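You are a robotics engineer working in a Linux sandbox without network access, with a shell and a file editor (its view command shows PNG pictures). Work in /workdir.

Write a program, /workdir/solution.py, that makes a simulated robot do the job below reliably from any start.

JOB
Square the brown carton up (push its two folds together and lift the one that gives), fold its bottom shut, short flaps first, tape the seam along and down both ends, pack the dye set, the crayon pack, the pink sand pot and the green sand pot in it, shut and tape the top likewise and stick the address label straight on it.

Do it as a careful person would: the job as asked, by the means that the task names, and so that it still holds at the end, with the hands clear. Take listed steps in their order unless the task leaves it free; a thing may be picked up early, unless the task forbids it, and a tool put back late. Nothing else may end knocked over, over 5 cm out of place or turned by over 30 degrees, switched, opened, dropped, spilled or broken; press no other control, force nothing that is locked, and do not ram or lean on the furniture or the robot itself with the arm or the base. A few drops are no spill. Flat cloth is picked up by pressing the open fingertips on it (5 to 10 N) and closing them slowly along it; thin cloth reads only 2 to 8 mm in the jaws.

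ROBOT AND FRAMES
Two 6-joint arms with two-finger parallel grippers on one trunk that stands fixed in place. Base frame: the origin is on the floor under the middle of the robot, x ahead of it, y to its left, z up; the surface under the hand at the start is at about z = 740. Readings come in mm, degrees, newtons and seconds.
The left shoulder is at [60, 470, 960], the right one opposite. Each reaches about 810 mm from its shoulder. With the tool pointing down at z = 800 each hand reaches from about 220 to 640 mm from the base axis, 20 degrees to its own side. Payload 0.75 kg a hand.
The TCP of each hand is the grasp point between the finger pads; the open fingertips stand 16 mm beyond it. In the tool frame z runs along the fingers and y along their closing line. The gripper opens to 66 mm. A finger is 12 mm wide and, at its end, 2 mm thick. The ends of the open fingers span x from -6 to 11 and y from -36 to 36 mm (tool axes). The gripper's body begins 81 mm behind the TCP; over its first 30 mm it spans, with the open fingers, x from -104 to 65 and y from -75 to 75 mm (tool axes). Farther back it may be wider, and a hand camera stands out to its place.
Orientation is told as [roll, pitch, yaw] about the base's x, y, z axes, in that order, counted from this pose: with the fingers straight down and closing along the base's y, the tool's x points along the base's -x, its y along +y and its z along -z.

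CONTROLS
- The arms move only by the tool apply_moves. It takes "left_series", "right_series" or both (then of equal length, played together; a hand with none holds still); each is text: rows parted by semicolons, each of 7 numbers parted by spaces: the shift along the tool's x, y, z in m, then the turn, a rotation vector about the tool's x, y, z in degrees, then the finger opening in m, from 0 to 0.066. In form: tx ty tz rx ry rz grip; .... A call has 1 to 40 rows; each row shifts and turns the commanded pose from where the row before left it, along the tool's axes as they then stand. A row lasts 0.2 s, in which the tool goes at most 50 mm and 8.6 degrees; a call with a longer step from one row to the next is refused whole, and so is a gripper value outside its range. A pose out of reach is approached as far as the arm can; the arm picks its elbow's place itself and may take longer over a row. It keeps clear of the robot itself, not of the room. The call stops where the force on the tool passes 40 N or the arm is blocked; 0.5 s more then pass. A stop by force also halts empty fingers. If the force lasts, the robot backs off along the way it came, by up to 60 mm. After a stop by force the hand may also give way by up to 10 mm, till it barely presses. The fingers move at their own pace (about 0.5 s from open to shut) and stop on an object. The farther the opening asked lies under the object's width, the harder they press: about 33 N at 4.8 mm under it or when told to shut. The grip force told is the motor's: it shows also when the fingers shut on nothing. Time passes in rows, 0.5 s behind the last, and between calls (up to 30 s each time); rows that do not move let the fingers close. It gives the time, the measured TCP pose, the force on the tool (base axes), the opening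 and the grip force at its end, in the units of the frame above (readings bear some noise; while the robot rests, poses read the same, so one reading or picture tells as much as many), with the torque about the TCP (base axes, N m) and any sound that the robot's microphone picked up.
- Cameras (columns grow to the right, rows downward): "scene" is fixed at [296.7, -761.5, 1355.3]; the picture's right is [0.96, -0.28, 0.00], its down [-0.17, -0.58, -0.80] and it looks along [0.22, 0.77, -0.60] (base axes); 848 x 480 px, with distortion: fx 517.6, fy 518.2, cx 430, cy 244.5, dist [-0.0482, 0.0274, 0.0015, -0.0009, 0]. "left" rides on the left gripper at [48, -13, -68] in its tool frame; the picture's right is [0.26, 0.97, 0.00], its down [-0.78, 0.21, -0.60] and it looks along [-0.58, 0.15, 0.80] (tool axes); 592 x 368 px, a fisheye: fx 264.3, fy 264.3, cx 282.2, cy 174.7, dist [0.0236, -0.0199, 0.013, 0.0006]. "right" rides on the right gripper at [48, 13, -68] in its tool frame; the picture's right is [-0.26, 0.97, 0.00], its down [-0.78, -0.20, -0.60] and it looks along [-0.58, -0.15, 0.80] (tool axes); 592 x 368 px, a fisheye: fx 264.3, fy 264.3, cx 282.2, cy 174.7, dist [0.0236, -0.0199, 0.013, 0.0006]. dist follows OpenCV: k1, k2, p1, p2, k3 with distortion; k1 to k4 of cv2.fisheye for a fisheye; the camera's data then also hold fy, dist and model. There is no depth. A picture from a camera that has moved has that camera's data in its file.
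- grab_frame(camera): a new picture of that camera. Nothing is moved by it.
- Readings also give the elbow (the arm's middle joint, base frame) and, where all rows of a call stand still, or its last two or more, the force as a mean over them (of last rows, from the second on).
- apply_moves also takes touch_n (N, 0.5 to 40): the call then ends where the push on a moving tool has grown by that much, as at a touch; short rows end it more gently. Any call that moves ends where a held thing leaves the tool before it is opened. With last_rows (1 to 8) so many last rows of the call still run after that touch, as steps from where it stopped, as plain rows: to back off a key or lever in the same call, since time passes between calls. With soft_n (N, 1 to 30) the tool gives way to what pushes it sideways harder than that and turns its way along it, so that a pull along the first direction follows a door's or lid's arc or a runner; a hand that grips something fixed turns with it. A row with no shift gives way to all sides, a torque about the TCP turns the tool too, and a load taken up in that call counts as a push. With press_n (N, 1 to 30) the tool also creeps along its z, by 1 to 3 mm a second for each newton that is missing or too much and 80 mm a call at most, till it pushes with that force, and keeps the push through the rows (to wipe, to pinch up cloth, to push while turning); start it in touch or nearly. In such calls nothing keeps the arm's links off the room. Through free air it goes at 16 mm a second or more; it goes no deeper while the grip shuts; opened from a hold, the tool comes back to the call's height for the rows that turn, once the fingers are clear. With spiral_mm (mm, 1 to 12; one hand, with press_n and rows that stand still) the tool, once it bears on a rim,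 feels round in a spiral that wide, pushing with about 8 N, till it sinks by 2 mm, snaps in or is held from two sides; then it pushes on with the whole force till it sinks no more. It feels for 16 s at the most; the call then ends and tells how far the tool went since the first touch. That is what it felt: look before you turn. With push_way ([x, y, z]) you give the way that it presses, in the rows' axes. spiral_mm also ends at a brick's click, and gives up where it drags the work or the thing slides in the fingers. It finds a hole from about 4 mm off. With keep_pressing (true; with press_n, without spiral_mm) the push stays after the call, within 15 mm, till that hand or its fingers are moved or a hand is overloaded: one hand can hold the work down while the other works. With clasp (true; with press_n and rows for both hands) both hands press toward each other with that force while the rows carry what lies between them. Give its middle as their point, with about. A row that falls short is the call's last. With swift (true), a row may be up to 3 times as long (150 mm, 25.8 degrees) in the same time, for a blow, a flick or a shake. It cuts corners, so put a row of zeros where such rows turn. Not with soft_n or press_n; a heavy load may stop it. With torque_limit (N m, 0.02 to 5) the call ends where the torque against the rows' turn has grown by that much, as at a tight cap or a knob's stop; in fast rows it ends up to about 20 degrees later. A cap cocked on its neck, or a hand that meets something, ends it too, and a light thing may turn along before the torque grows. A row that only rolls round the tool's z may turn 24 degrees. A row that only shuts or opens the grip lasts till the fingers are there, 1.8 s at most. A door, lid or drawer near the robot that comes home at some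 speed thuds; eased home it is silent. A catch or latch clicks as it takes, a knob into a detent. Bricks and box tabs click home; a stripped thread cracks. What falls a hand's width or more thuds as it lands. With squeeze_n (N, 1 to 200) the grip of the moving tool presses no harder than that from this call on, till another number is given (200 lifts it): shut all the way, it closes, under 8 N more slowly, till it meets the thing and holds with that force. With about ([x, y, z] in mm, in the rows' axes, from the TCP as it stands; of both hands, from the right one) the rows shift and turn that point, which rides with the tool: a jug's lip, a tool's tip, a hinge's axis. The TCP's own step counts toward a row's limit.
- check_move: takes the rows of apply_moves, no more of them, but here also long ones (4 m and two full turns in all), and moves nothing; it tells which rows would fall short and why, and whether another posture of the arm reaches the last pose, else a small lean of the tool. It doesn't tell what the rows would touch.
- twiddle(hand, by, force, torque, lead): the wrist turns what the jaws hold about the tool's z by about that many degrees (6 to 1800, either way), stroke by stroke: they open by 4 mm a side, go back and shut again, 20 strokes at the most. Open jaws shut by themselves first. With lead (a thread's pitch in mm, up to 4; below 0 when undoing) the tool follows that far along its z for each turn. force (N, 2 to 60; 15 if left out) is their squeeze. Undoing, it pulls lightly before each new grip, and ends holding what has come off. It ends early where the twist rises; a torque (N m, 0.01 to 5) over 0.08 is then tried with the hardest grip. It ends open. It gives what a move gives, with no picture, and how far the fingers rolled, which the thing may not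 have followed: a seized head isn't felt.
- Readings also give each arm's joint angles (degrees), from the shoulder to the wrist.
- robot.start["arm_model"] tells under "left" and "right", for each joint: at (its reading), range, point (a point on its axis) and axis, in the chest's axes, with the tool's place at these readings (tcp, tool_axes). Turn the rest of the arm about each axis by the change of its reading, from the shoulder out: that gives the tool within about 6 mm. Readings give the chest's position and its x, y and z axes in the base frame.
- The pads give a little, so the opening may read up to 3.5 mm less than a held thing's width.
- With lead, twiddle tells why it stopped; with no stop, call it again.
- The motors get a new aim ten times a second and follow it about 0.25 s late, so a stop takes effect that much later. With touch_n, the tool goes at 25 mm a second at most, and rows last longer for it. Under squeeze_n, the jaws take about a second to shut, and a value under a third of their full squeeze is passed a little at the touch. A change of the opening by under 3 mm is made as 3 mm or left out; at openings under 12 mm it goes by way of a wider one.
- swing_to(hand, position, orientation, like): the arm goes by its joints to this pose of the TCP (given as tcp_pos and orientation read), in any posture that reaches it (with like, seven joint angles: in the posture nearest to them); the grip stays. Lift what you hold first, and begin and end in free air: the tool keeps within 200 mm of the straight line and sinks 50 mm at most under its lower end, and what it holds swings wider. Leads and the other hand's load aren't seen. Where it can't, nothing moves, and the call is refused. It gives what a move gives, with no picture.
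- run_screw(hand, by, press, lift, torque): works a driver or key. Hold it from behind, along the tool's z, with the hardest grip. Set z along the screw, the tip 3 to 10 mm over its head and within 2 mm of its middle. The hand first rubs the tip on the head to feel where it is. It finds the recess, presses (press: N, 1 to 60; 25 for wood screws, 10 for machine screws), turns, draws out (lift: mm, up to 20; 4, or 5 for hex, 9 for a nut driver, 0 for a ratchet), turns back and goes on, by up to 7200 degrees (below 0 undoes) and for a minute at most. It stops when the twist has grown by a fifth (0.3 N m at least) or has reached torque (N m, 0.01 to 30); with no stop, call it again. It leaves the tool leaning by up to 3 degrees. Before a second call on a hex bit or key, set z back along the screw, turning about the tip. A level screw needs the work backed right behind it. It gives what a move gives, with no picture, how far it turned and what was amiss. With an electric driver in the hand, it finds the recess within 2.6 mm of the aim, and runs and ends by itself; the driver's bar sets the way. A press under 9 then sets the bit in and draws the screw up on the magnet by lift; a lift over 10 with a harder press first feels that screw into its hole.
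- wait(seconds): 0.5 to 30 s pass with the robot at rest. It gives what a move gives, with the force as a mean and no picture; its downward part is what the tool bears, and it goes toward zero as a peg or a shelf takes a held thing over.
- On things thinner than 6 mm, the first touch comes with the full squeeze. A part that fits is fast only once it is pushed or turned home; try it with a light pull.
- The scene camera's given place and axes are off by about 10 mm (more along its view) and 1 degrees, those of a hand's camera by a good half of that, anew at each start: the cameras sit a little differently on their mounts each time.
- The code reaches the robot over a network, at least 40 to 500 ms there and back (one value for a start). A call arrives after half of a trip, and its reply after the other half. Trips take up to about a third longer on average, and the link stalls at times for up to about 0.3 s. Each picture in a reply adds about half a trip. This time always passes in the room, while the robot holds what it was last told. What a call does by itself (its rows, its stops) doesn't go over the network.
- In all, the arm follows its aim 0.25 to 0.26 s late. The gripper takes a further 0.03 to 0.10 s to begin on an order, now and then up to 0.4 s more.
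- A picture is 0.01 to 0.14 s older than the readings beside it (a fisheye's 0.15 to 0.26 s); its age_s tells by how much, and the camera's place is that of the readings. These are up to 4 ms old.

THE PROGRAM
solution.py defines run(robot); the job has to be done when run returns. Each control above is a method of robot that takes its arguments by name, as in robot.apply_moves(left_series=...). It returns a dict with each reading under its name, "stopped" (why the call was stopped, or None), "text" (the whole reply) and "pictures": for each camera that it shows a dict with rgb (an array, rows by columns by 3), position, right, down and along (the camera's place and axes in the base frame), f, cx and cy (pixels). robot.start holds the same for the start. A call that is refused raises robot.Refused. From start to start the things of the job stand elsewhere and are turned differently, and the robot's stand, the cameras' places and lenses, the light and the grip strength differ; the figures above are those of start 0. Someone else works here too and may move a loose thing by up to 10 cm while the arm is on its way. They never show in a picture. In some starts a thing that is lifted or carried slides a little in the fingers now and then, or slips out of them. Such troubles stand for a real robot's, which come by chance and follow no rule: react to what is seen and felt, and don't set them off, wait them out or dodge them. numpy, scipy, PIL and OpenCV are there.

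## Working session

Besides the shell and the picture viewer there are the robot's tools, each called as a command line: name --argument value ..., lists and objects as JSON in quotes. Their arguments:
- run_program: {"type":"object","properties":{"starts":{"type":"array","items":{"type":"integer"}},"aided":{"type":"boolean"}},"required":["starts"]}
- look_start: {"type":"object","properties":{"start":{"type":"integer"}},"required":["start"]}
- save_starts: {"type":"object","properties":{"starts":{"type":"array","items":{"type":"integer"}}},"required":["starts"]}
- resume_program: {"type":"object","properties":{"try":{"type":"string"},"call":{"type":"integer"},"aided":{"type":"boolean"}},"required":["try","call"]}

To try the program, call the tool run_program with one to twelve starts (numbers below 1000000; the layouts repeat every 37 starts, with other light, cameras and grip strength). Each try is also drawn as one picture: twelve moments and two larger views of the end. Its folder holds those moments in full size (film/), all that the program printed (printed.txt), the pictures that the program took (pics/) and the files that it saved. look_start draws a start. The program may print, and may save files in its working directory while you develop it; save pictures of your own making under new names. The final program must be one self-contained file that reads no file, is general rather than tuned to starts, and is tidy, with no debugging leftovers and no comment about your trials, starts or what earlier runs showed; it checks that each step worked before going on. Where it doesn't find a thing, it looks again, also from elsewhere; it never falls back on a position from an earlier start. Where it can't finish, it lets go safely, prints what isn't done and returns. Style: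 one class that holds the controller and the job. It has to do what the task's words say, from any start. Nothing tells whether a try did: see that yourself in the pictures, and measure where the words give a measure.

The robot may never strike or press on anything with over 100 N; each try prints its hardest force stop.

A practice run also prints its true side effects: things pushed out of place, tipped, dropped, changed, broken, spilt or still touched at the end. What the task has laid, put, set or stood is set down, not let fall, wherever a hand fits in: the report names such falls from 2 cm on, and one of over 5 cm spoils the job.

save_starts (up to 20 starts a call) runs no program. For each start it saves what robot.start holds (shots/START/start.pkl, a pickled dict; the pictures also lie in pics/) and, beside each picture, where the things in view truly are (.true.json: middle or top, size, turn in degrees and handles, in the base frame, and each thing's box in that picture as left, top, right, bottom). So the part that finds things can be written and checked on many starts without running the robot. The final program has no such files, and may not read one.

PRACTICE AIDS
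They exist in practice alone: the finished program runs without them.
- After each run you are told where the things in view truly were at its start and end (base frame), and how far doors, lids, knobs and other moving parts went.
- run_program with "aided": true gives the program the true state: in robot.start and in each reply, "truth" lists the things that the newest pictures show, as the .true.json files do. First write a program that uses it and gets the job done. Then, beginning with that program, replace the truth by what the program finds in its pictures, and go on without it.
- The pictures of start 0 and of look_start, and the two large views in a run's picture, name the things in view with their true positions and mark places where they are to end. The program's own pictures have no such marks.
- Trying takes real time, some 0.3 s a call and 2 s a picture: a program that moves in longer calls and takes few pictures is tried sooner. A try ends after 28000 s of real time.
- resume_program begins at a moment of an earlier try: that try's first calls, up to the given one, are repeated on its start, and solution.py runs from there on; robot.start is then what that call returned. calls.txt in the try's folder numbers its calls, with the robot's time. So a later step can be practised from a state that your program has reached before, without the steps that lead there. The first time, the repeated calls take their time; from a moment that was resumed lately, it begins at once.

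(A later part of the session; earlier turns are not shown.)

run_program --starts '[407,411,412,414,418,420,423,429,432,433,440,448]'

```text
start 407: the program ran to its end; ended at 1206 s after 528 calls; force stops 0; side effects: none; picture: runs/108_start407/film.png
truly, at the start (base frame, mm): brown carton middle [464.0, -141.0, 742.0], turned -104.0 degrees; dye set middle [428.0, 112.0, 756.0], turned 67.0 degrees; brown carton inside top [423.0, -131.0, 818.0], turned -104.0 degrees; crayon pack middle [457.0, 285.0, 751.0], turned -161.0 degrees; sand pot middle [350.0, 237.0, 759.0], turned 131.0 degrees; sand pot middle [535.0, 89.0, 759.0], turned -62.0 degrees; address label middle [578.0, 244.0, 815.0], turned -103.0 degrees; brown carton left bottom flap middle [392.0, -87.0, 748.0], turned to 0.0 degrees (shut 90.0, open 0.0); brown carton front bottom flap middle [380.0, -121.0, 742.0], turned to 0.0 degrees (shut 90.0, open 0.0); label feeder middle [603.0, 237.0, 777.0], turned -103.0 degrees; brown carton left wall middle [472.0, -107.0, 748.0], turned to 2.0 degrees (shut 90.0, open 0.0); brown carton back bottom flap middle [344.0, -266.0, 751.0], turned to 0.0 degrees (shut 90.0, open 0.0); brown carton back wall middle [428.0, -287.0, 751.0], turned to 178.0 degrees (shut 90.0, open 0.0); brown carton right bottom flap middle [340.0, -301.0, 744.0], turned to -0.0 degrees (shut 90.0, open 0.0); brown carton left top flap middle [552.0, -127.0, 748.0], turned to 0.0 degrees (shut 90.0, open 0.0); brown carton front top flap middle [548.0, -162.0, 742.0], turned to 0.0 degrees (shut 90.0, open 0.0)
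truly, at the end (base frame, mm): brown carton middle [454.0, 4.0, 790.0], turned -80.0 degrees; address label middle [347.0, -26.0, 840.0], turned -170.0 degrees; brown carton right top flap middle [390.0, -85.0, 832.0], turned to 93.8 degrees (shut 90.0, open 0.0); brown carton right wall middle [398.0, -123.0, 790.0], turned to 87.4 degrees (shut 90.0, open 0.0); brown carton left top flap middle [368.0, 60.0, 834.0], turned to 90.7 degrees (shut 90.0, open 0.0); brown carton left wall middle [359.0, 98.0, 790.0], turned to 87.4 degrees (shut 90.0, open 0.0); label feeder middle [603.0, 238.0, 777.0], turned -103.0 degrees; red tape gun middle [501.0, -547.0, 769.0], turned 11.0 degrees; brown carton back top flap middle [341.0, -22.0, 838.0], turned to 90.4 degrees (shut 90.0, open 0.0); brown carton right bottom flap middle [390.0, -85.0, 745.0], turned to 89.7 degrees (shut 90.0, open 0.0); brown carton front top flap middle [416.0, -3.0, 838.0], turned to 90.3 degrees (shut 90.0, open 0.0); brown carton back wall middle [304.0, -29.0, 790.0], turned to 92.6 degrees (shut 90.0, open 0.0)
truly, parts that move: brown carton left bottom flap turns from 90 (shut) to 0 (open) degrees: 0 at the start, -0.1 to 153 on the way, 89.7 at the end; brown carton front bottom flap turns from 90 (shut) to 0 (open) degrees: 0 at the start, -1.5 to 90.5 on the way, 90 at the end; brown carton left wall turns from 90 (shut) to 0 (open) degrees: 2 at the start, 2 to 103.7 on the way, 87.4 at the end; brown carton back bottom flap turns from 90 (shut) to 0 (open) degrees: 0 at the start, -13.5 to 90.4 on the way, 90 at the end; brown carton back wall turns from 90 (shut) to 0 (open) degrees: 178 at the start, 76.3 to 178 on the way, 92.6 at the end; brown carton right bottom flap turns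 from 90 (shut) to 0 (open) degrees: -0 at the start, -0 to 155.4 on the way, 89.7 at the end; brown carton left top flap turns from 90 (shut) to 0 (open) degrees: 0 at the start, -1.3 to 147.4 on the way, 90.7 at the end; brown carton front top flap turns from 90 (shut) to 0 (open) degrees: 0 at the start, 0 to 90.4 on the way, 90.3 at the end
The carton is packed, taped and labelled.

start 411: the program ran to its end; ended at 1260 s after 584 calls; force stops 0; side effects: none; picture: runs/108_start411/film.png
truly, at the start (base frame, mm): brown carton middle [419.0, -223.0, 742.0], turned 13.0 degrees; dye set middle [533.0, 214.0, 756.0], turned -175.0 degrees; brown carton inside top [428.0, -264.0, 818.0], turned 13.0 degrees; crayon pack middle [338.0, 11.0, 751.0], turned -124.0 degrees; sand pot middle [448.0, 107.0, 759.0], turned 71.0 degrees; sand pot middle [368.0, 147.0, 759.0], turned 85.0 degrees; address label middle [544.0, 37.0, 815.0], turned -79.0 degrees; brown carton left bottom flap middle [403.0, -311.0, 748.0], turned to 0.0 degrees (shut 90.0, open 0.0); brown carton front bottom flap middle [438.0, -307.0, 742.0], turned to 0.0 degrees (shut 90.0, open 0.0); brown carton left wall middle [385.0, -231.0, 748.0], turned to 2.0 degrees (shut 90.0, open 0.0); brown carton back bottom flap middle [584.0, -274.0, 751.0], turned to 0.0 degrees (shut 90.0, open 0.0); label feeder middle [569.0, 42.0, 777.0], turned -79.0 degrees; brown carton back wall middle [565.0, -190.0, 751.0], turned to 178.0 degrees (shut 90.0, open 0.0); brown carton right bottom flap middle [618.0, -263.0, 744.0], turned to -0.0 degrees (shut 90.0, open 0.0); brown carton left top flap middle [367.0, -150.0, 748.0], turned to 0.0 degrees (shut 90.0, open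 0.0); brown carton front top flap middle [400.0, -139.0, 742.0], turned to 0.0 degrees (shut 90.0, open 0.0)
truly, at the end (base frame, mm): brown carton middle [435.0, -35.0, 790.0], turned -82.0 degrees; address label middle [325.0, -60.0, 840.0], turned -171.0 degrees; brown carton right top flap middle [367.0, -122.0, 833.0], turned to 92.4 degrees (shut 90.0, open 0.0); brown carton right wall middle [374.0, -160.0, 790.0], turned to 87.4 degrees (shut 90.0, open 0.0); brown carton back top flap middle [321.0, -58.0, 838.0], turned to 90.3 degrees (shut 90.0, open 0.0); brown carton front top flap middle [397.0, -41.0, 838.0], turned to 90.3 degrees (shut 90.0, open 0.0); brown carton left wall middle [343.0, 62.0, 790.0], turned to 87.4 degrees (shut 90.0, open 0.0); brown carton left top flap middle [350.0, 24.0, 834.0], turned to 90.2 degrees (shut 90.0, open 0.0); red tape gun middle [442.0, -593.0, 769.0], turned 10.0 degrees; brown carton back wall middle [283.0, -63.0, 790.0], turned to 92.6 degrees (shut 90.0, open 0.0); label feeder middle [569.0, 42.0, 777.0], turned -79.0 degrees
truly, parts that move: brown carton left bottom flap turns from 90 (shut) to 0 (open) degrees: 0 at the start, 0 to 152.7 on the way, 89.7 at the end; brown carton front bottom flap turns from 90 (shut) to 0 (open) degrees: 0 at the start, -1.5 to 90.4 on the way, 90 at the end; brown carton left wall turns from 90 (shut) to 0 (open) degrees: 2 at the start, 2 to 102 on the way, 87.4 at the end; brown carton back bottom flap turns from 90 (shut) to 0 (open) degrees: 0 at the start, -9.5 to 90.5 on the way, 90 at the end; brown carton back wall turns from 90 (shut) to 0 (open) degrees: 178 at the start, 78 to 178 on the way, 92.6 at the end; brown carton right bottom flap turns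 from 90 (shut) to 0 (open) degrees: -0 at the start, -0.1 to 155.2 on the way, 89.7 at the end; brown carton left top flap turns from 90 (shut) to 0 (open) degrees: 0 at the start, -1.8 to 147.4 on the way, 90.2 at the end; brown carton front top flap turns from 90 (shut) to 0 (open) degrees: 0 at the start, -0.4 to 90.4 on the way, 90.3 at the end
The carton is packed, taped and labelled.

start 412: the program ran to its end; ended at 1209 s after 588 calls; force stops 0; side effects: none; picture: runs/108_start412/film.png
truly, at the start (base frame, mm): brown carton middle [480.0, -151.0, 742.0], turned -113.0 degrees; dye set middle [445.0, 104.0, 756.0], turned -112.0 degrees; brown carton inside top [441.0, -134.0, 818.0], turned -113.0 degrees; crayon pack middle [461.0, 228.0, 751.0], turned 71.0 degrees; sand pot middle [372.0, 226.0, 759.0], turned 120.0 degrees; sand pot middle [431.0, 345.0, 759.0], turned -105.0 degrees; address label middle [634.0, 144.0, 815.0], turned -117.0 degrees; brown carton left bottom flap middle [418.0, -86.0, 748.0], turned to 0.0 degrees (shut 90.0, open 0.0); brown carton front bottom flap middle [400.0, -116.0, 742.0], turned to 0.0 degrees (shut 90.0, open 0.0); brown carton back bottom flap middle [341.0, -254.0, 751.0], turned to 0.0 degrees (shut 90.0, open 0.0); brown carton left wall middle [493.0, -118.0, 748.0], turned to 2.0 degrees (shut 90.0, open 0.0); brown carton right bottom flap middle [331.0, -288.0, 744.0], turned to -0.0 degrees (shut 90.0, open 0.0); label feeder middle [657.0, 132.0, 777.0], turned -117.0 degrees; brown carton back wall middle [420.0, -288.0, 751.0], turned to 178.0 degrees (shut 90.0, open 0.0); brown carton right wall middle [406.0, -321.0, 744.0], turned to 2.0 degrees (shut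 90.0, open 0.0); brown carton left top flap middle [569.0, -151.0, 748.0], turned to 0.0 degrees (shut 90.0, open 0.0)
truly, at the end (base frame, mm): brown carton middle [456.0, 12.0, 790.0], turned -77.0 degrees; address label middle [351.0, -24.0, 840.0], turned -167.0 degrees; brown carton right top flap middle [397.0, -81.0, 832.0], turned to 93.9 degrees (shut 90.0, open 0.0); brown carton right wall middle [408.0, -118.0, 790.0], turned to 87.5 degrees (shut 90.0, open 0.0); red tape gun middle [490.0, -497.0, 769.0], turned 12.0 degrees; brown carton left top flap middle [366.0, 63.0, 834.0], turned to 90.6 degrees (shut 90.0, open 0.0); brown carton left wall middle [356.0, 100.0, 790.0], turned to 87.5 degrees (shut 90.0, open 0.0); brown carton back top flap middle [345.0, -21.0, 838.0], turned to 90.4 degrees (shut 90.0, open 0.0); brown carton right bottom flap middle [397.0, -81.0, 745.0], turned to 89.7 degrees (shut 90.0, open 0.0); brown carton front top flap middle [419.0, 3.0, 838.0], turned to 90.3 degrees (shut 90.0, open 0.0); brown carton back wall middle [308.0, -30.0, 790.0], turned to 92.5 degrees (shut 90.0, open 0.0); label feeder middle [657.0, 132.0, 777.0], turned -118.0 degrees
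truly, parts that move: brown carton left bottom flap turns from 90 (shut) to 0 (open) degrees: 0 at the start, 0 to 156 on the way, 89.7 at the end; brown carton front bottom flap turns from 90 (shut) to 0 (open) degrees: 0 at the start, -1.5 to 90.4 on the way, 90 at the end; brown carton back bottom flap turns from 90 (shut) to 0 (open) degrees: 0 at the start, -12.3 to 90.5 on the way, 90 at the end; brown carton left wall turns from 90 (shut) to 0 (open) degrees: 2 at the start, 2 to 103.3 on the way, 87.5 at the end; brown carton right bottom flap turns from 90 (shut) to 0 (open) degrees: -0 at the start, -0 to 155.4 on the way, 89.7 at the end; brown carton back wall turns from 90 (shut) to 0 (open) degrees: 178 at the start, 76.7 to 178 on the way, 92.5 at the end; brown carton right wall turns from 90 (shut) to 0 (open) degrees: 2 at the start, 2 to 103.3 on the way, 87.5 at the end; brown carton left top flap turns from 90 (shut) to 0 (open) degrees: 0 at the start, -1.5 to 147.4 on the way, 90.6 at the end
That didn't work: the fold doesn't give
That didn't work: the pink sand pot isn't in the fingers
The carton is packed, taped and labelled.

start 414: the program ran to its end; ended at 1167 s after 530 calls; force stops 0; side effects: none; picture: runs/108_start414/film.png
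truly, at the start (base frame, mm): brown carton middle [365.0, 30.0, 742.0], turned -54.0 degrees; dye set middle [311.0, 353.0, 756.0], turned -177.0 degrees; brown carton inside top [331.0, 5.0, 818.0], turned -54.0 degrees; crayon pack middle [444.0, 246.0, 751.0], turned -174.0 degrees; sand pot middle [318.0, 256.0, 759.0], turned 157.0 degrees; sand pot middle [479.0, 351.0, 759.0], turned -52.0 degrees; address label middle [563.0, 171.0, 815.0], turned -92.0 degrees; brown carton front bottom flap middle [295.0, -20.0, 742.0], turned to 0.0 degrees (shut 90.0, open 0.0); brown carton left bottom flap middle [277.0, 10.0, 748.0], turned to 0.0 degrees (shut 90.0, open 0.0); brown carton left wall middle [345.0, 58.0, 748.0], turned to 2.0 degrees (shut 90.0, open 0.0); brown carton back bottom flap middle [382.0, -142.0, 751.0], turned to 0.0 degrees (shut 90.0, open 0.0); brown carton back wall middle [452.0, -92.0, 751.0], turned to 178.0 degrees (shut 90.0, open 0.0); brown carton front top flap middle [435.0, 80.0, 742.0], turned to 0.0 degrees (shut 90.0, open 0.0); brown carton left top flap middle [412.0, 106.0, 748.0], turned to 0.0 degrees (shut 90.0, open 0.0); brown carton right bottom flap middle [406.0, -169.0, 744.0], turned to -0.0 degrees (shut 90.0, open 0.0); brown carton right wall middle [473.0, -121.0, 744.0], turned to 2.0 degrees (shut 90.0, open 0.0)
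truly, at the end (base frame, mm): brown carton middle [457.0, 11.0, 790.0], turned -79.0 degrees; address label middle [353.0, -17.0, 840.0], turned -169.0 degrees; red tape gun middle [442.0, -445.0, 769.0], turned 10.0 degrees; brown carton right top flap middle [395.0, -79.0, 832.0], turned to 93.9 degrees (shut 90.0, open 0.0); brown carton right wall middle [404.0, -117.0, 790.0], turned to 87.6 degrees (shut 90.0, open 0.0); brown carton left top flap middle [370.0, 66.0, 834.0], turned to 90.0 degrees (shut 90.0, open 0.0); brown carton left wall middle [361.0, 103.0, 790.0], turned to 87.6 degrees (shut 90.0, open 0.0); label feeder middle [589.0, 170.0, 777.0], turned -92.0 degrees; brown carton back top flap middle [345.0, -17.0, 838.0], turned to 90.3 degrees (shut 90.0, open 0.0); brown carton right bottom flap middle [395.0, -79.0, 745.0], turned to 89.7 degrees (shut 90.0, open 0.0); brown carton front top flap middle [420.0, 4.0, 838.0], turned to 90.3 degrees (shut 90.0, open 0.0); brown carton back wall middle [308.0, -25.0, 790.0], turned to 92.4 degrees (shut 90.0, open 0.0)
truly, parts that move: brown carton front bottom flap turns from 90 (shut) to 0 (open) degrees: 0 at the start, -1.5 to 90.5 on the way, 90 at the end; brown carton left bottom flap turns from 90 (shut) to 0 (open) degrees: 0 at the start, 0 to 156.9 on the way, 89.7 at the end; brown carton left wall turns from 90 (shut) to 0 (open) degrees: 2 at the start, 2 to 104 on the way, 87.6 at the end; brown carton back bottom flap turns from 90 (shut) to 0 (open) degrees: 0 at the start, -12.6 to 90.5 on the way, 90 at the end; brown carton back wall turns from 90 (shut) to 0 (open) degrees: 178 at the start, 76 to 178 on the way, 92.4 at the end; brown carton front top flap turns from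 90 (shut) to 0 (open) degrees: 0 at the start, 0 to 90.4 on the way, 90.3 at the end; brown carton left top flap turns from 90 (shut) to 0 (open) degrees: 0 at the start, -2.2 to 147.4 on the way, 90 at the end; brown carton right bottom flap turns from 90 (shut) to 0 (open) degrees: -0 at the start, -0.1 to 155.2 on the way, 89.7 at the end
The carton is packed, taped and labelled.

start 418: the program ran to its end; ended at 872 s after 436 calls; force stops 0; side effects: none; picture: runs/108_start418/film.png
truly, at the start (base frame, mm): brown carton middle [334.0, -193.0, 742.0], turned -57.0 degrees; dye set middle [315.0, 146.0, 756.0], turned 168.0 degrees; brown carton inside top [299.0, -216.0, 818.0], turned -57.0 degrees; crayon pack middle [511.0, 9.0, 751.0], turned -126.0 degrees; sand pot middle [311.0, 269.0, 759.0], turned 51.0 degrees; sand pot middle [278.0, 30.0, 759.0], turned 115.0 degrees; address label middle [442.0, 181.0, 815.0], turned -83.0 degrees; brown carton left wall middle [314.0, -163.0, 748.0], turned to 2.0 degrees (shut 90.0, open 0.0); brown carton back wall middle [416.0, -318.0, 751.0], turned to 178.0 degrees (shut 90.0, open 0.0); brown carton front top flap middle [406.0, -145.0, 742.0], turned to 0.0 degrees (shut 90.0, open 0.0); brown carton left top flap middle [383.0, -118.0, 748.0], turned to 0.0 degrees (shut 90.0, open 0.0); brown carton back top flap middle [488.0, -271.0, 751.0], turned to 0.0 degrees (shut 90.0, open 0.0); brown carton left bottom flap middle [246.0, -208.0, 748.0], turned to 0.0 degrees (shut 90.0, open 0.0); brown carton front bottom flap middle [262.0, -240.0, 742.0], turned to 0.0 degrees (shut 90.0, open 0.0); brown carton back bottom flap middle [344.0, -365.0, 751.0], turned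 to 0.0 degrees (shut 90.0, open 0.0); brown carton right wall middle [435.0, -347.0, 744.0], turned to 2.0 degrees (shut 90.0, open 0.0)
truly, at the end (base frame, mm): brown carton middle [417.0, -38.0, 864.0], turned 102.0 degrees; brown carton inside top [342.0, -54.0, 906.0], turned 102.0 degrees; crayon pack middle [625.0, 261.0, 751.0], turned -20.0 degrees; sand pot middle [345.0, 317.0, 759.0], turned -166.0 degrees; sand pot middle [628.0, 361.0, 759.0], turned -136.0 degrees; address label middle [442.0, 181.0, 815.0], turned -83.0 degrees; brown carton left wall middle [365.0, -160.0, 864.0], turned to 87.4 degrees (shut 90.0, open 0.0); brown carton left bottom flap middle [358.0, -122.0, 908.0], turned to 90.7 degrees (shut 90.0, open 0.0); brown carton left top flap middle [365.0, -161.0, 782.0], turned to -0.9 degrees (shut 90.0, open 0.0); label feeder middle [467.0, 184.0, 777.0], turned -83.0 degrees; red tape gun middle [232.0, -435.0, 767.0], turned 88.0 degrees; brown carton front bottom flap middle [380.0, -46.0, 912.0], turned to 90.3 degrees (shut 90.0, open 0.0); brown carton back bottom flap middle [303.0, -55.0, 912.0], turned to 90.4 degrees (shut 90.0, open 0.0); brown carton right wall middle [318.0, 59.0, 864.0], turned to 87.4 degrees (shut 90.0, open 0.0); brown carton back wall middle [266.0, -63.0, 864.0], turned to 92.6 degrees (shut 90.0, open 0.0); brown carton right bottom flap middle [325.0, 21.0, 906.0], turned to 93.5 degrees (shut 90.0, open 0.0)
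truly, parts that move: brown carton left wall turns from 90 (shut) to 0 (open) degrees: 2 at the start, 2 to 103.8 on the way, 87.4 at the end; brown carton back wall turns from 90 (shut) to 0 (open) degrees: 178 at the start, 76.2 to 178 on the way, 92.6 at the end; brown carton front top flap turns from 90 (shut) to 0 (open) degrees: 0 at the start, 0 to 3 on the way, 1.7 at the end; brown carton left top flap turns from 90 (shut) to 0 (open) degrees: 0 at the start, -1.8 to 0.3 on the way, -0.9 at the end; brown carton back top flap turns from 90 (shut) to 0 (open) degrees: 0 at the start, -0.9 to 2.8 on the way, -0.9 at the end; brown carton left bottom flap turns from 90 (shut) to 0 (open) degrees: 0 at the start, 0 to 148.2 on the way, 90.7 at the end; brown carton front bottom flap turns from 90 (shut) to 0 (open) degrees: 0 at the start, -1.5 to 90.4 on the way, 90.3 at the end; brown carton back bottom flap turns from 90 (shut) to 0 (open) degrees: 0 at the start, -11 to 90.4 on the way, 90.4 at the end
That didn't work: stopped in row 5 (right hand): the held thing left the tool; the commanded pose is now the measured one
That didn't work: the hand doesn't get at the fallen tape gun
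That didn't work: the hand doesn't get at the fallen tape gun
That didn't work: the hand doesn't get at the fallen tape gun
That didn't work: the hand doesn't get at the fallen tape gun
That didn't work: the hand doesn't get at the fallen tape gun
That didn't work: the hand doesn't get at the fallen tape gun
That didn't work: the hand doesn't get at the fallen tape gun
That didn't work: the hand doesn't get at the fallen tape gun
That didn't work: the hand doesn't get at the fallen tape gun
That didn't work: the tape gun can't be picked up again
Not done: taping the bottom, packing, folding the top, taping the top, putting the tape gun back, sticking the label on

start 420: the program ran to its end; ended at 1247 s after 542 calls; force stops 0; side effects: none; picture: runs/108_start420/film.png
truly, at the start (base frame, mm): brown carton middle [341.0, -85.0, 742.0], turned -91.0 degrees; dye set middle [307.0, 91.0, 756.0], turned 5.0 degrees; brown carton inside top [299.0, -84.0, 818.0], turned -91.0 degrees; crayon pack middle [332.0, 319.0, 751.0], turned 116.0 degrees; sand pot middle [348.0, 181.0, 759.0], turned -3.0 degrees; sand pot middle [525.0, 30.0, 759.0], turned -3.0 degrees; address label middle [440.0, 242.0, 815.0], turned -106.0 degrees; label feeder middle [465.0, 235.0, 777.0], turned -106.0 degrees; brown carton left wall middle [341.0, -50.0, 748.0], turned to 2.0 degrees (shut 90.0, open 0.0); brown carton left bottom flap middle [259.0, -48.0, 748.0], turned to 0.0 degrees (shut 90.0, open 0.0); brown carton back wall middle [338.0, -235.0, 751.0], turned to 178.0 degrees (shut 90.0, open 0.0); brown carton front bottom flap middle [254.0, -83.0, 742.0], turned to 0.0 degrees (shut 90.0, open 0.0); brown carton left top flap middle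 [424.0, -51.0, 748.0], turned to 0.0 degrees (shut 90.0, open 0.0); brown carton front top flap middle [427.0, -86.0, 742.0], turned to 0.0 degrees (shut 90.0, open 0.0); brown carton back bottom flap middle [251.0, -233.0, 751.0], turned to 0.0 degrees (shut 90.0, open 0.0); brown carton back top flap middle [424.0, -236.0, 751.0], turned to 0.0 degrees (shut 90.0, open 0.0)
truly, at the end (base frame, mm): brown carton middle [425.0, -27.0, 790.0], turned -78.0 degrees; address label middle [322.0, -56.0, 840.0], turned -169.0 degrees; label feeder middle [464.0, 235.0, 777.0], turned -106.0 degrees; brown carton right top flap middle [364.0, -118.0, 832.0], turned to 93.6 degrees (shut 90.0, open 0.0); brown carton right wall middle [373.0, -155.0, 790.0], turned to 87.5 degrees (shut 90.0, open 0.0); red tape gun middle [441.0, -543.0, 769.0], turned 11.0 degrees; brown carton back top flap middle [314.0, -57.0, 838.0], turned to 90.4 degrees (shut 90.0, open 0.0); brown carton front top flap middle [388.0, -35.0, 838.0], turned to 90.3 degrees (shut 90.0, open 0.0); brown carton left wall middle [328.0, 64.0, 790.0], turned to 87.5 degrees (shut 90.0, open 0.0); brown carton left top flap middle [337.0, 27.0, 834.0], turned to 90.3 degrees (shut 90.0, open 0.0); brown carton back wall middle [276.0, -64.0, 790.0], turned to 92.5 degrees (shut 90.0, open 0.0); leaflet middle [768.0, -170.0, 873.0], turned -102.0 degrees
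truly, parts that move: brown carton left wall turns from 90 (shut) to 0 (open) degrees: 2 at the start, 2 to 103.6 on the way, 87.5 at the end; brown carton left bottom flap turns from 90 (shut) to 0 (open) degrees: 0 at the start, 0 to 155.4 on the way, 89.7 at the end; brown carton back wall turns from 90 (shut) to 0 (open) degrees: 178 at the start, 76.4 to 178 on the way, 92.5 at the end; brown carton front bottom flap turns from 90 (shut) to 0 (open) degrees: 0 at the start, -1.2 to 90.4 on the way, 90 at the end; brown carton left top flap turns from 90 (shut) to 0 (open) degrees: 0 at the start, -1.9 to 147.5 on the way, 90.3 at the end; brown carton front top flap turns from 90 (shut) to 0 (open) degrees: 0 at the start, -0.4 to 90.4 on the way, 90.3 at the end; brown carton back bottom flap turns from 90 (shut) to 0 (open) degrees: 0 at the start, -10 to 90.5 on the way, 90 at the end; brown carton back top flap turns from 90 (shut) to 0 (open) degrees: 0 at the start, -1 to 90.4 on the way, 90.4 at the end
The carton is packed, taped and labelled.

start 423: the program ran to its end; ended at 1198 s after 576 calls; force stops 0; side effects: none; picture: runs/108_start423/film.png
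truly, at the start (base frame, mm): brown carton middle [390.0, -117.0, 742.0], turned -94.0 degrees; dye set middle [353.0, 132.0, 756.0], turned -60.0 degrees; brown carton inside top [348.0, -113.0, 818.0], turned -94.0 degrees; crayon pack middle [440.0, 62.0, 751.0], turned 90.0 degrees; sand pot middle [288.0, 337.0, 759.0], turned 20.0 degrees; sand pot middle [488.0, 221.0, 759.0], turned -30.0 degrees; address label middle [568.0, 104.0, 815.0], turned -106.0 degrees; brown carton left bottom flap middle [311.0, -75.0, 748.0], turned to 0.0 degrees (shut 90.0, open 0.0); brown carton left wall middle [393.0, -82.0, 748.0], turned to 2.0 degrees (shut 90.0, open 0.0); brown carton front bottom flap middle [304.0, -110.0, 742.0], turned to 0.0 degrees (shut 90.0, open 0.0); label feeder middle [593.0, 97.0, 777.0], turned -106.0 degrees; brown carton left top flap middle [475.0, -88.0, 748.0], turned to 0.0 degrees (shut 90.0, open 0.0); brown carton back bottom flap middle [293.0, -260.0, 751.0], turned to 0.0 degrees (shut 90.0, open 0.0); brown carton front top flap middle [476.0, -123.0, 742.0], turned to 0.0 degrees (shut 90.0, open 0.0); brown carton back wall middle [379.0, -266.0, 751.0], turned to 178.0 degrees (shut 90.0, open 0.0); brown carton right bottom flap middle [294.0, -295.0, 744.0], turned to -0.0 degrees (shut 90.0, open 0.0)
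truly, at the end (base frame, mm): brown carton middle [444.0, -8.0, 790.0], turned -82.0 degrees; address label middle [335.0, -25.0, 840.0], turned -171.0 degrees; brown carton right top flap middle [377.0, -95.0, 832.0], turned to 93.7 degrees (shut 90.0, open 0.0); brown carton right wall middle [384.0, -133.0, 790.0], turned to 87.4 degrees (shut 90.0, open 0.0); red tape gun middle [452.0, -496.0, 769.0], turned 10.0 degrees; brown carton left wall middle [352.0, 89.0, 790.0], turned to 87.4 degrees (shut 90.0, open 0.0); brown carton left top flap middle [359.0, 51.0, 834.0], turned to 90.6 degrees (shut 90.0, open 0.0); brown carton back top flap middle [330.0, -31.0, 838.0], turned to 90.4 degrees (shut 90.0, open 0.0); brown carton front top flap middle [406.0, -13.0, 838.0], turned to 90.3 degrees (shut 90.0, open 0.0); brown carton back wall middle [293.0, -36.0, 790.0], turned to 92.6 degrees (shut 90.0, open 0.0); label feeder middle [593.0, 97.0, 777.0], turned -106.0 degrees; leaflet middle [790.0, -261.0, 873.0], turned -92.0 degrees
truly, parts that move: brown carton left bottom flap turns from 90 (shut) to 0 (open) degrees: 0 at the start, 0 to 150.5 on the way, 89.7 at the end; brown carton left wall turns from 90 (shut) to 0 (open) degrees: 2 at the start, 2 to 100.9 on the way, 87.4 at the end; brown carton front bottom flap turns from 90 (shut) to 0 (open) degrees: 0 at the start, -1.5 to 90.4 on the way, 90 at the end; brown carton left top flap turns from 90 (shut) to 0 (open) degrees: 0 at the start, -1.8 to 147.4 on the way, 90.6 at the end; brown carton back bottom flap turns from 90 (shut) to 0 (open) degrees: 0 at the start, -8.4 to 90.4 on the way, 90 at the end; brown carton front top flap turns from 90 (shut) to 0 (open) degrees: 0 at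 the start, 0 to 90.3 on the way, 90.3 at the end; brown carton back wall turns from 90 (shut) to 0 (open) degrees: 178 at the start, 79.1 to 178 on the way, 92.6 at the end; brown carton right bottom flap turns from 90 (shut) to 0 (open) degrees: -0 at the start, -1 to 154.9 on the way, 89.7 at the end
That didn't work: the fold doesn't give
The carton is packed, taped and labelled.

start 429: the program ran to its end; ended at 1146 s after 539 calls; force stops 0; side effects: none; picture: runs/108_start429/film.png
truly, at the start (base frame, mm): brown carton middle [402.0, -158.0, 742.0], turned -67.0 degrees; dye set middle [323.0, 119.0, 756.0], turned -121.0 degrees; brown carton inside top [363.0, -174.0, 818.0], turned -67.0 degrees; crayon pack middle [425.0, 114.0, 751.0], turned -78.0 degrees; sand pot middle [376.0, 331.0, 759.0], turned 76.0 degrees; sand pot middle [446.0, 217.0, 759.0], turned -1.0 degrees; address label middle [561.0, 208.0, 815.0], turned -104.0 degrees; brown carton left wall middle [388.0, -125.0, 748.0], turned to 2.0 degrees (shut 90.0, open 0.0); brown carton left bottom flap middle [312.0, -158.0, 748.0], turned to 0.0 degrees (shut 90.0, open 0.0); brown carton front bottom flap middle [322.0, -192.0, 742.0], turned to 0.0 degrees (shut 90.0, open 0.0); brown carton left top flap middle [464.0, -93.0, 748.0], turned to 0.0 degrees (shut 90.0, open 0.0); label feeder middle [586.0, 201.0, 777.0], turned -104.0 degrees; brown carton front top flap middle [481.0, -124.0, 742.0], turned to 0.0 degrees (shut 90.0, open 0.0); brown carton back wall middle [461.0, -296.0, 751.0], turned to 178.0 degrees (shut 90.0, open 0.0); brown carton back bottom flap middle [381.0, -329.0, 751.0], turned to 0.0 degrees (shut 90.0, open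 0.0); brown carton back top flap middle [540.0, -262.0, 751.0], turned to 0.0 degrees (shut 90.0, open 0.0)
truly, at the end (base frame, mm): brown carton middle [446.0, 11.0, 790.0], turned -78.0 degrees; address label middle [344.0, -16.0, 840.0], turned -167.0 degrees; brown carton right wall middle [395.0, -117.0, 790.0], turned to 87.5 degrees (shut 90.0, open 0.0); brown carton right top flap middle [386.0, -80.0, 832.0], turned to 93.5 degrees (shut 90.0, open 0.0); red tape gun middle [444.0, -545.0, 769.0], turned 12.0 degrees; brown carton left top flap middle [358.0, 65.0, 834.0], turned to 90.5 degrees (shut 90.0, open 0.0); brown carton left wall middle [349.0, 102.0, 790.0], turned to 87.5 degrees (shut 90.0, open 0.0); label feeder middle [586.0, 201.0, 777.0], turned -104.0 degrees; brown carton back top flap middle [335.0, -19.0, 838.0], turned to 90.4 degrees (shut 90.0, open 0.0); brown carton right bottom flap middle [386.0, -80.0, 745.0], turned to 89.7 degrees (shut 90.0, open 0.0); brown carton front top flap middle [409.0, 3.0, 838.0], turned to 90.3 degrees (shut 90.0, open 0.0); brown carton back wall middle [297.0, -27.0, 790.0], turned to 92.5 degrees (shut 90.0, open 0.0); leaflet middle [809.0, -316.0, 873.0], turned -106.0 degrees
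truly, parts that move: brown carton left wall turns from 90 (shut) to 0 (open) degrees: 2 at the start, 2 to 103.1 on the way, 87.5 at the end; brown carton left bottom flap turns from 90 (shut) to 0 (open) degrees: 0 at the start, 0 to 155.4 on the way, 89.7 at the end; brown carton front bottom flap turns from 90 (shut) to 0 (open) degrees: 0 at the start, -1.5 to 90.4 on the way, 90 at the end; brown carton left top flap turns from 90 (shut) to 0 (open) degrees: 0 at the start, -1.8 to 147.5 on the way, 90.5 at the end; brown carton front top flap turns from 90 (shut) to 0 (open) degrees: 0 at the start, 0 to 90.4 on the way, 90.3 at the end; brown carton back wall turns from 90 (shut) to 0 (open) degrees: 178 at the start, 76.9 to 178 on the way, 92.5 at the end; brown carton back bottom flap turns from 90 (shut) to 0 (open) degrees: 0 at the start, -9.8 to 90.4 on the way, 90 at the end; brown carton back top flap turns from 90 (shut) to 0 (open) degrees: 0 at the start, -2.7 to 90.4 on the way, 90.4 at the end
The carton is packed, taped and labelled.

start 432: the program ran to its end; ended at 1487 s after 620 calls; force stops 0; side effects: none; picture: runs/108_start432/film.png
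truly, at the start (base frame, mm): brown carton middle [417.0, -223.0, 742.0], turned -56.0 degrees; dye set middle [313.0, -38.0, 756.0], turned 165.0 degrees; brown carton inside top [383.0, -246.0, 818.0], turned -56.0 degrees; crayon pack middle [297.0, 256.0, 751.0], turned 85.0 degrees; sand pot middle [430.0, 26.0, 759.0], turned 8.0 degrees; sand pot middle [351.0, 145.0, 759.0], turned 88.0 degrees; address label middle [541.0, 58.0, 815.0], turned -101.0 degrees; brown carton back wall middle [502.0, -347.0, 751.0], turned to 178.0 degrees (shut 90.0, open 0.0); brown carton back bottom flap middle [430.0, -395.0, 751.0], turned to 0.0 degrees (shut 90.0, open 0.0); brown carton back top flap middle [573.0, -298.0, 751.0], turned to 0.0 degrees (shut 90.0, open 0.0); brown carton right bottom flap middle [453.0, -422.0, 744.0], turned to -0.0 degrees (shut 90.0, open 0.0); brown carton front bottom flap middle [346.0, -271.0, 742.0], turned to 0.0 degrees (shut 90.0, open 0.0); brown carton left wall middle [398.0, -194.0, 748.0], turned to 2.0 degrees (shut 90.0, open 0.0); brown carton left bottom flap middle [329.0, -240.0, 748.0], turned to 0.0 degrees (shut 90.0, open 0.0); brown carton front top flap middle [489.0, -174.0, 742.0], turned to 0.0 degrees (shut 90.0, open 0.0); brown carton left top flap middle [466.0, -147.0, 748.0], turned to 0.0 degrees (shut 90.0, open 0.0)
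truly, at the end (base frame, mm): brown carton middle [414.0, -33.0, 790.0], turned -80.0 degrees; address label middle [302.0, -52.0, 840.0], turned -169.0 degrees; brown carton right top flap middle [350.0, -123.0, 832.0], turned to 93.8 degrees (shut 90.0, open 0.0); brown carton right wall middle [358.0, -160.0, 790.0], turned to 87.4 degrees (shut 90.0, open 0.0); brown carton back top flap middle [302.0, -59.0, 838.0], turned to 90.4 degrees (shut 90.0, open 0.0); brown carton front top flap middle [377.0, -40.0, 838.0], turned to 90.4 degrees (shut 90.0, open 0.0); brown carton left wall middle [320.0, 61.0, 790.0], turned to 87.4 degrees (shut 90.0, open 0.0); brown carton left top flap middle [328.0, 23.0, 831.0], turned to 94.8 degrees (shut 90.0, open 0.0); brown carton back wall middle [264.0, -66.0, 790.0], turned to 92.6 degrees (shut 90.0, open 0.0); red tape gun middle [391.0, -646.0, 769.0], turned 9.0 degrees; label feeder middle [567.0, 53.0, 777.0], turned -101.0 degrees
truly, parts that move: brown carton back wall turns from 90 (shut) to 0 (open) degrees: 178 at the start, 79.4 to 178 on the way, 92.6 at the end; brown carton back bottom flap turns from 90 (shut) to 0 (open) degrees: 0 at the start, -7.8 to 90.4 on the way, 90 at the end; brown carton back top flap turns from 90 (shut) to 0 (open) degrees: 0 at the start, -2.4 to 90.4 on the way, 90.4 at the end; brown carton right bottom flap turns from 90 (shut) to 0 (open) degrees: -0 at the start, -0.1 to 155.3 on the way, 89.7 at the end; brown carton front bottom flap turns from 90 (shut) to 0 (open) degrees: 0 at the start, -0.9 to 90.5 on the way, 90 at the end; brown carton left wall turns from 90 (shut) to 0 (open) degrees: 2 at the start, 2 to 100.6 on the way, 87.4 at the end; brown carton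 left bottom flap turns from 90 (shut) to 0 (open) degrees: 0 at the start, 0 to 156.9 on the way, 89.7 at the end; brown carton front top flap turns from 90 (shut) to 0 (open) degrees: 0 at the start, -0.1 to 90.5 on the way, 90.4 at the end
That didn't work: stopped in row 6 (right hand): the held thing left the tool; the commanded pose is now the measured one
The carton is packed, taped and labelled.

start 433: the program ran to its end; ended at 1373 s after 619 calls; force stops 0; side effects: none; picture: runs/108_start433/film.png
truly, at the start (base frame, mm): brown carton middle [460.0, -268.0, 742.0], turned -63.0 degrees; dye set middle [360.0, -22.0, 756.0], turned 2.0 degrees; brown carton inside top [423.0, -287.0, 818.0], turned -63.0 degrees; crayon pack middle [501.0, 34.0, 751.0], turned 17.0 degrees; sand pot middle [555.0, 203.0, 759.0], turned -53.0 degrees; sand pot middle [604.0, 60.0, 759.0], turned 122.0 degrees; address label middle [648.0, -97.0, 815.0], turned -81.0 degrees; brown carton left bottom flap middle [371.0, -274.0, 748.0], turned to 0.0 degrees (shut 90.0, open 0.0); brown carton left wall middle [445.0, -237.0, 748.0], turned to 2.0 degrees (shut 90.0, open 0.0); brown carton front bottom flap middle [383.0, -307.0, 742.0], turned to 0.0 degrees (shut 90.0, open 0.0); folded batik t-shirt middle [442.0, 805.0, 771.0], turned -89.0 degrees; brown carton left top flap middle [518.0, -200.0, 748.0], turned to 0.0 degrees (shut 90.0, open 0.0); brown carton front top flap middle [538.0, -230.0, 742.0], turned to 0.0 degrees (shut 90.0, open 0.0); brown carton back bottom flap middle [450.0, -441.0, 751.0], turned to 0.0 degrees (shut 90.0, open 0.0); folded batik t-shirt middle [445.0, 809.0, 750.0], turned -91.0 degrees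; brown carton back wall middle [528.0, -402.0, 751.0], turned to 178.0 degrees (shut 90.0, open 0.0)
truly, at the end (base frame, mm): brown carton middle [447.0, 6.0, 790.0], turned -83.0 degrees; address label middle [336.0, -9.0, 840.0], turned 9.0 degrees; brown carton right top flap middle [379.0, -80.0, 832.0], turned to 93.5 degrees (shut 90.0, open 0.0); brown carton right wall middle [386.0, -118.0, 790.0], turned to 87.4 degrees (shut 90.0, open 0.0); brown carton left wall middle [357.0, 104.0, 790.0], turned to 87.4 degrees (shut 90.0, open 0.0); brown carton left top flap middle [363.0, 66.0, 834.0], turned to 90.1 degrees (shut 90.0, open 0.0); brown carton back top flap middle [333.0, -15.0, 838.0], turned to 90.3 degrees (shut 90.0, open 0.0); brown carton front top flap middle [409.0, 1.0, 838.0], turned to 90.3 degrees (shut 90.0, open 0.0); brown carton back wall middle [295.0, -20.0, 790.0], turned to 92.6 degrees (shut 90.0, open 0.0); red tape gun middle [495.0, -642.0, 769.0], turned 10.0 degrees; label feeder middle [673.0, -93.0, 777.0], turned -81.0 degrees
truly, parts that move: brown carton left bottom flap turns from 90 (shut) to 0 (open) degrees: 0 at the start, 0 to 151.6 on the way, 89.7 at the end; brown carton left wall turns from 90 (shut) to 0 (open) degrees: 2 at the start, 2 to 103.5 on the way, 87.4 at the end; brown carton front bottom flap turns from 90 (shut) to 0 (open) degrees: 0 at the start, -0.9 to 90.4 on the way, 90 at the end; brown carton left top flap turns from 90 (shut) to 0 (open) degrees: 0 at the start, -1.4 to 147.5 on the way, 90.1 at the end; brown carton front top flap turns from 90 (shut) to 0 (open) degrees: 0 at the start, -0.7 to 90.4 on the way, 90.3 at the end; brown carton back bottom flap turns from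 90 (shut) to 0 (open) degrees: 0 at the start, -10.2 to 90.4 on the way, 90 at the end; brown carton back wall turns from 90 (shut) to 0 (open) degrees: 178 at the start, 76.5 to 178 on the way, 92.6 at the end; brown carton back top flap turns from 90 (shut) to 0 (open) degrees: 0 at the start, -2.6 to 90.4 on the way, 90.3 at the end
That didn't work: stopped in row 17 (right hand): the held thing left the tool; the commanded pose is now the measured one
The carton is packed, taped and labelled.

start 440: the program ran to its end; ended at 1305 s after 567 calls; force stops 0; side effects: none; picture: runs/108_start440/film.png
truly, at the start (base frame, mm): brown carton middle [499.0, -232.0, 742.0], turned -55.0 degrees; dye set middle [408.0, 227.0, 756.0], turned -44.0 degrees; brown carton inside top [464.0, -256.0, 818.0], turned -55.0 degrees; crayon pack middle [326.0, 100.0, 751.0], turned 170.0 degrees; sand pot middle [399.0, -10.0, 759.0], turned -175.0 degrees; sand pot middle [479.0, 62.0, 759.0], turned 98.0 degrees; address label middle [599.0, -11.0, 815.0], turned -61.0 degrees; brown carton left bottom flap middle [411.0, -250.0, 748.0], turned to 0.0 degrees (shut 90.0, open 0.0); brown carton front bottom flap middle [428.0, -281.0, 742.0], turned to 0.0 degrees (shut 90.0, open 0.0); brown carton left wall middle [479.0, -203.0, 748.0], turned to 2.0 degrees (shut 90.0, open 0.0); brown carton left top flap middle [546.0, -156.0, 748.0], turned to 0.0 degrees (shut 90.0, open 0.0); brown carton front top flap middle [569.0, -182.0, 742.0], turned to 0.0 degrees (shut 90.0, open 0.0); label feeder middle [622.0, 2.0, 777.0], turned -61.0 degrees; brown carton back bottom flap middle [513.0, -404.0, 751.0], turned to 0.0 degrees (shut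 90.0, open 0.0); brown carton back wall middle [584.0, -355.0, 751.0], turned to 178.0 degrees (shut 90.0, open 0.0); brown carton right bottom flap middle [537.0, -431.0, 744.0], turned to -0.0 degrees (shut 90.0, open 0.0)
truly, at the end (base frame, mm): brown carton middle [436.0, 8.0, 790.0], turned -78.0 degrees; address label middle [327.0, -12.0, 840.0], turned 13.0 degrees; brown carton right top flap middle [376.0, -84.0, 832.0], turned to 93.9 degrees (shut 90.0, open 0.0); brown carton right wall middle [385.0, -121.0, 790.0], turned to 87.4 degrees (shut 90.0, open 0.0); brown carton left top flap middle [348.0, 61.0, 834.0], turned to 90.8 degrees (shut 90.0, open 0.0); brown carton left wall middle [338.0, 98.0, 790.0], turned to 87.4 degrees (shut 90.0, open 0.0); brown carton back top flap middle [325.0, -23.0, 838.0], turned to 90.4 degrees (shut 90.0, open 0.0); brown carton right bottom flap middle [376.0, -84.0, 745.0], turned to 89.7 degrees (shut 90.0, open 0.0); brown carton front top flap middle [399.0, 0.0, 838.0], turned to 90.3 degrees (shut 90.0, open 0.0); brown carton back wall middle [288.0, -31.0, 790.0], turned to 92.6 degrees (shut 90.0, open 0.0); red tape gun middle [440.0, -646.0, 769.0], turned 9.0 degrees
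truly, parts that move: brown carton left bottom flap turns from 90 (shut) to 0 (open) degrees: 0 at the start, 0 to 156.9 on the way, 89.7 at the end; brown carton front bottom flap turns from 90 (shut) to 0 (open) degrees: 0 at the start, -1.5 to 90.5 on the way, 90 at the end; brown carton left wall turns from 90 (shut) to 0 (open) degrees: 2 at the start, 2 to 103 on the way, 87.4 at the end; brown carton left top flap turns from 90 (shut) to 0 (open) degrees: 0 at the start, -1.6 to 147.5 on the way, 90.8 at the end; brown carton front top flap turns from 90 (shut) to 0 (open) degrees: 0 at the start, -0.3 to 90.3 on the way, 90.3 at the end; brown carton back bottom flap turns from 90 (shut) to 0 (open) degrees: 0 at the start, -9.3 to 90.5 on the way, 90 at the end; brown carton back wall turns from 90 (shut) to 0 (open) degrees: 178 at the start, 77 to 178 on the way, 92.6 at the end; brown carton right bottom flap turns from 90 (shut) to 0 (open) degrees: -0 at the start, -0.1 to 154.9 on the way, 89.7 at the end
The carton is packed, taped and labelled.

start 448: the program ran to its end; ended at 1291 s after 611 calls; force stops 0; side effects: none; picture: runs/108_start448/film.png
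truly, at the start (base frame, mm): brown carton middle [419.0, -223.0, 742.0], turned 13.0 degrees; dye set middle [533.0, 214.0, 756.0], turned -175.0 degrees; brown carton inside top [428.0, -264.0, 818.0], turned 13.0 degrees; crayon pack middle [338.0, 11.0, 751.0], turned -124.0 degrees; sand pot middle [448.0, 107.0, 759.0], turned 71.0 degrees; sand pot middle [368.0, 147.0, 759.0], turned 85.0 degrees; address label middle [544.0, 37.0, 815.0], turned -79.0 degrees; brown carton left bottom flap middle [403.0, -311.0, 748.0], turned to 0.0 degrees (shut 90.0, open 0.0); brown carton left wall middle [385.0, -231.0, 748.0], turned to 2.0 degrees (shut 90.0, open 0.0); label feeder middle [569.0, 42.0, 777.0], turned -79.0 degrees; brown carton front bottom flap middle [438.0, -307.0, 742.0], turned to 0.0 degrees (shut 90.0, open 0.0); brown carton left top flap middle [367.0, -150.0, 748.0], turned to 0.0 degrees (shut 90.0, open 0.0); brown carton front top flap middle [400.0, -139.0, 742.0], turned to 0.0 degrees (shut 90.0, open 0.0); brown carton back bottom flap middle [584.0, -274.0, 751.0], turned to 0.0 degrees (shut 90.0, open 0.0); brown carton back top flap middle [546.0, -106.0, 751.0], turned to 0.0 degrees (shut 90.0, open 0.0); brown carton back wall middle [565.0, -190.0, 751.0], turned to 178.0 degrees (shut 90.0, open 0.0)
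truly, at the end (base frame, mm): brown carton middle [435.0, -35.0, 790.0], turned -83.0 degrees; address label middle [328.0, -56.0, 840.0], turned -172.0 degrees; brown carton right top flap middle [367.0, -121.0, 832.0], turned to 93.1 degrees (shut 90.0, open 0.0); brown carton right wall middle [374.0, -159.0, 790.0], turned to 87.4 degrees (shut 90.0, open 0.0); brown carton back top flap middle [322.0, -56.0, 838.0], turned to 90.3 degrees (shut 90.0, open 0.0); brown carton front top flap middle [397.0, -40.0, 838.0], turned to 90.3 degrees (shut 90.0, open 0.0); brown carton left wall middle [345.0, 63.0, 790.0], turned to 87.4 degrees (shut 90.0, open 0.0); brown carton left top flap middle [352.0, 25.0, 834.0], turned to 90.1 degrees (shut 90.0, open 0.0); red tape gun middle [443.0, -596.0, 769.0], turned 9.0 degrees; brown carton back wall middle [284.0, -61.0, 790.0], turned to 92.6 degrees (shut 90.0, open 0.0); label feeder middle [569.0, 42.0, 777.0], turned -79.0 degrees
truly, parts that move: brown carton left bottom flap turns from 90 (shut) to 0 (open) degrees: 0 at the start, 0 to 150.4 on the way, 89.7 at the end; brown carton left wall turns from 90 (shut) to 0 (open) degrees: 2 at the start, 2 to 101.6 on the way, 87.4 at the end; brown carton front bottom flap turns from 90 (shut) to 0 (open) degrees: 0 at the start, -2.2 to 90.4 on the way, 90 at the end; brown carton left top flap turns from 90 (shut) to 0 (open) degrees: 0 at the start, -2.2 to 147.5 on the way, 90.1 at the end; brown carton front top flap turns from 90 (shut) to 0 (open) degrees: 0 at the start, 0 to 90.4 on the way, 90.3 at the end; brown carton back bottom flap turns from 90 (shut) to 0 (open) degrees: 0 at the start, -11.5 to 90.4 on the way, 90 at the end; brown carton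 back top flap turns from 90 (shut) to 0 (open) degrees: 0 at the start, -2.4 to 90.4 on the way, 90.3 at the end; brown carton back wall turns from 90 (shut) to 0 (open) degrees: 178 at the start, 78.4 to 178 on the way, 92.6 at the end
That didn't work: stopped in row 7 (left hand): the held thing left the tool; the commanded pose is now the measured one
The carton is packed, taped and labelled.
```

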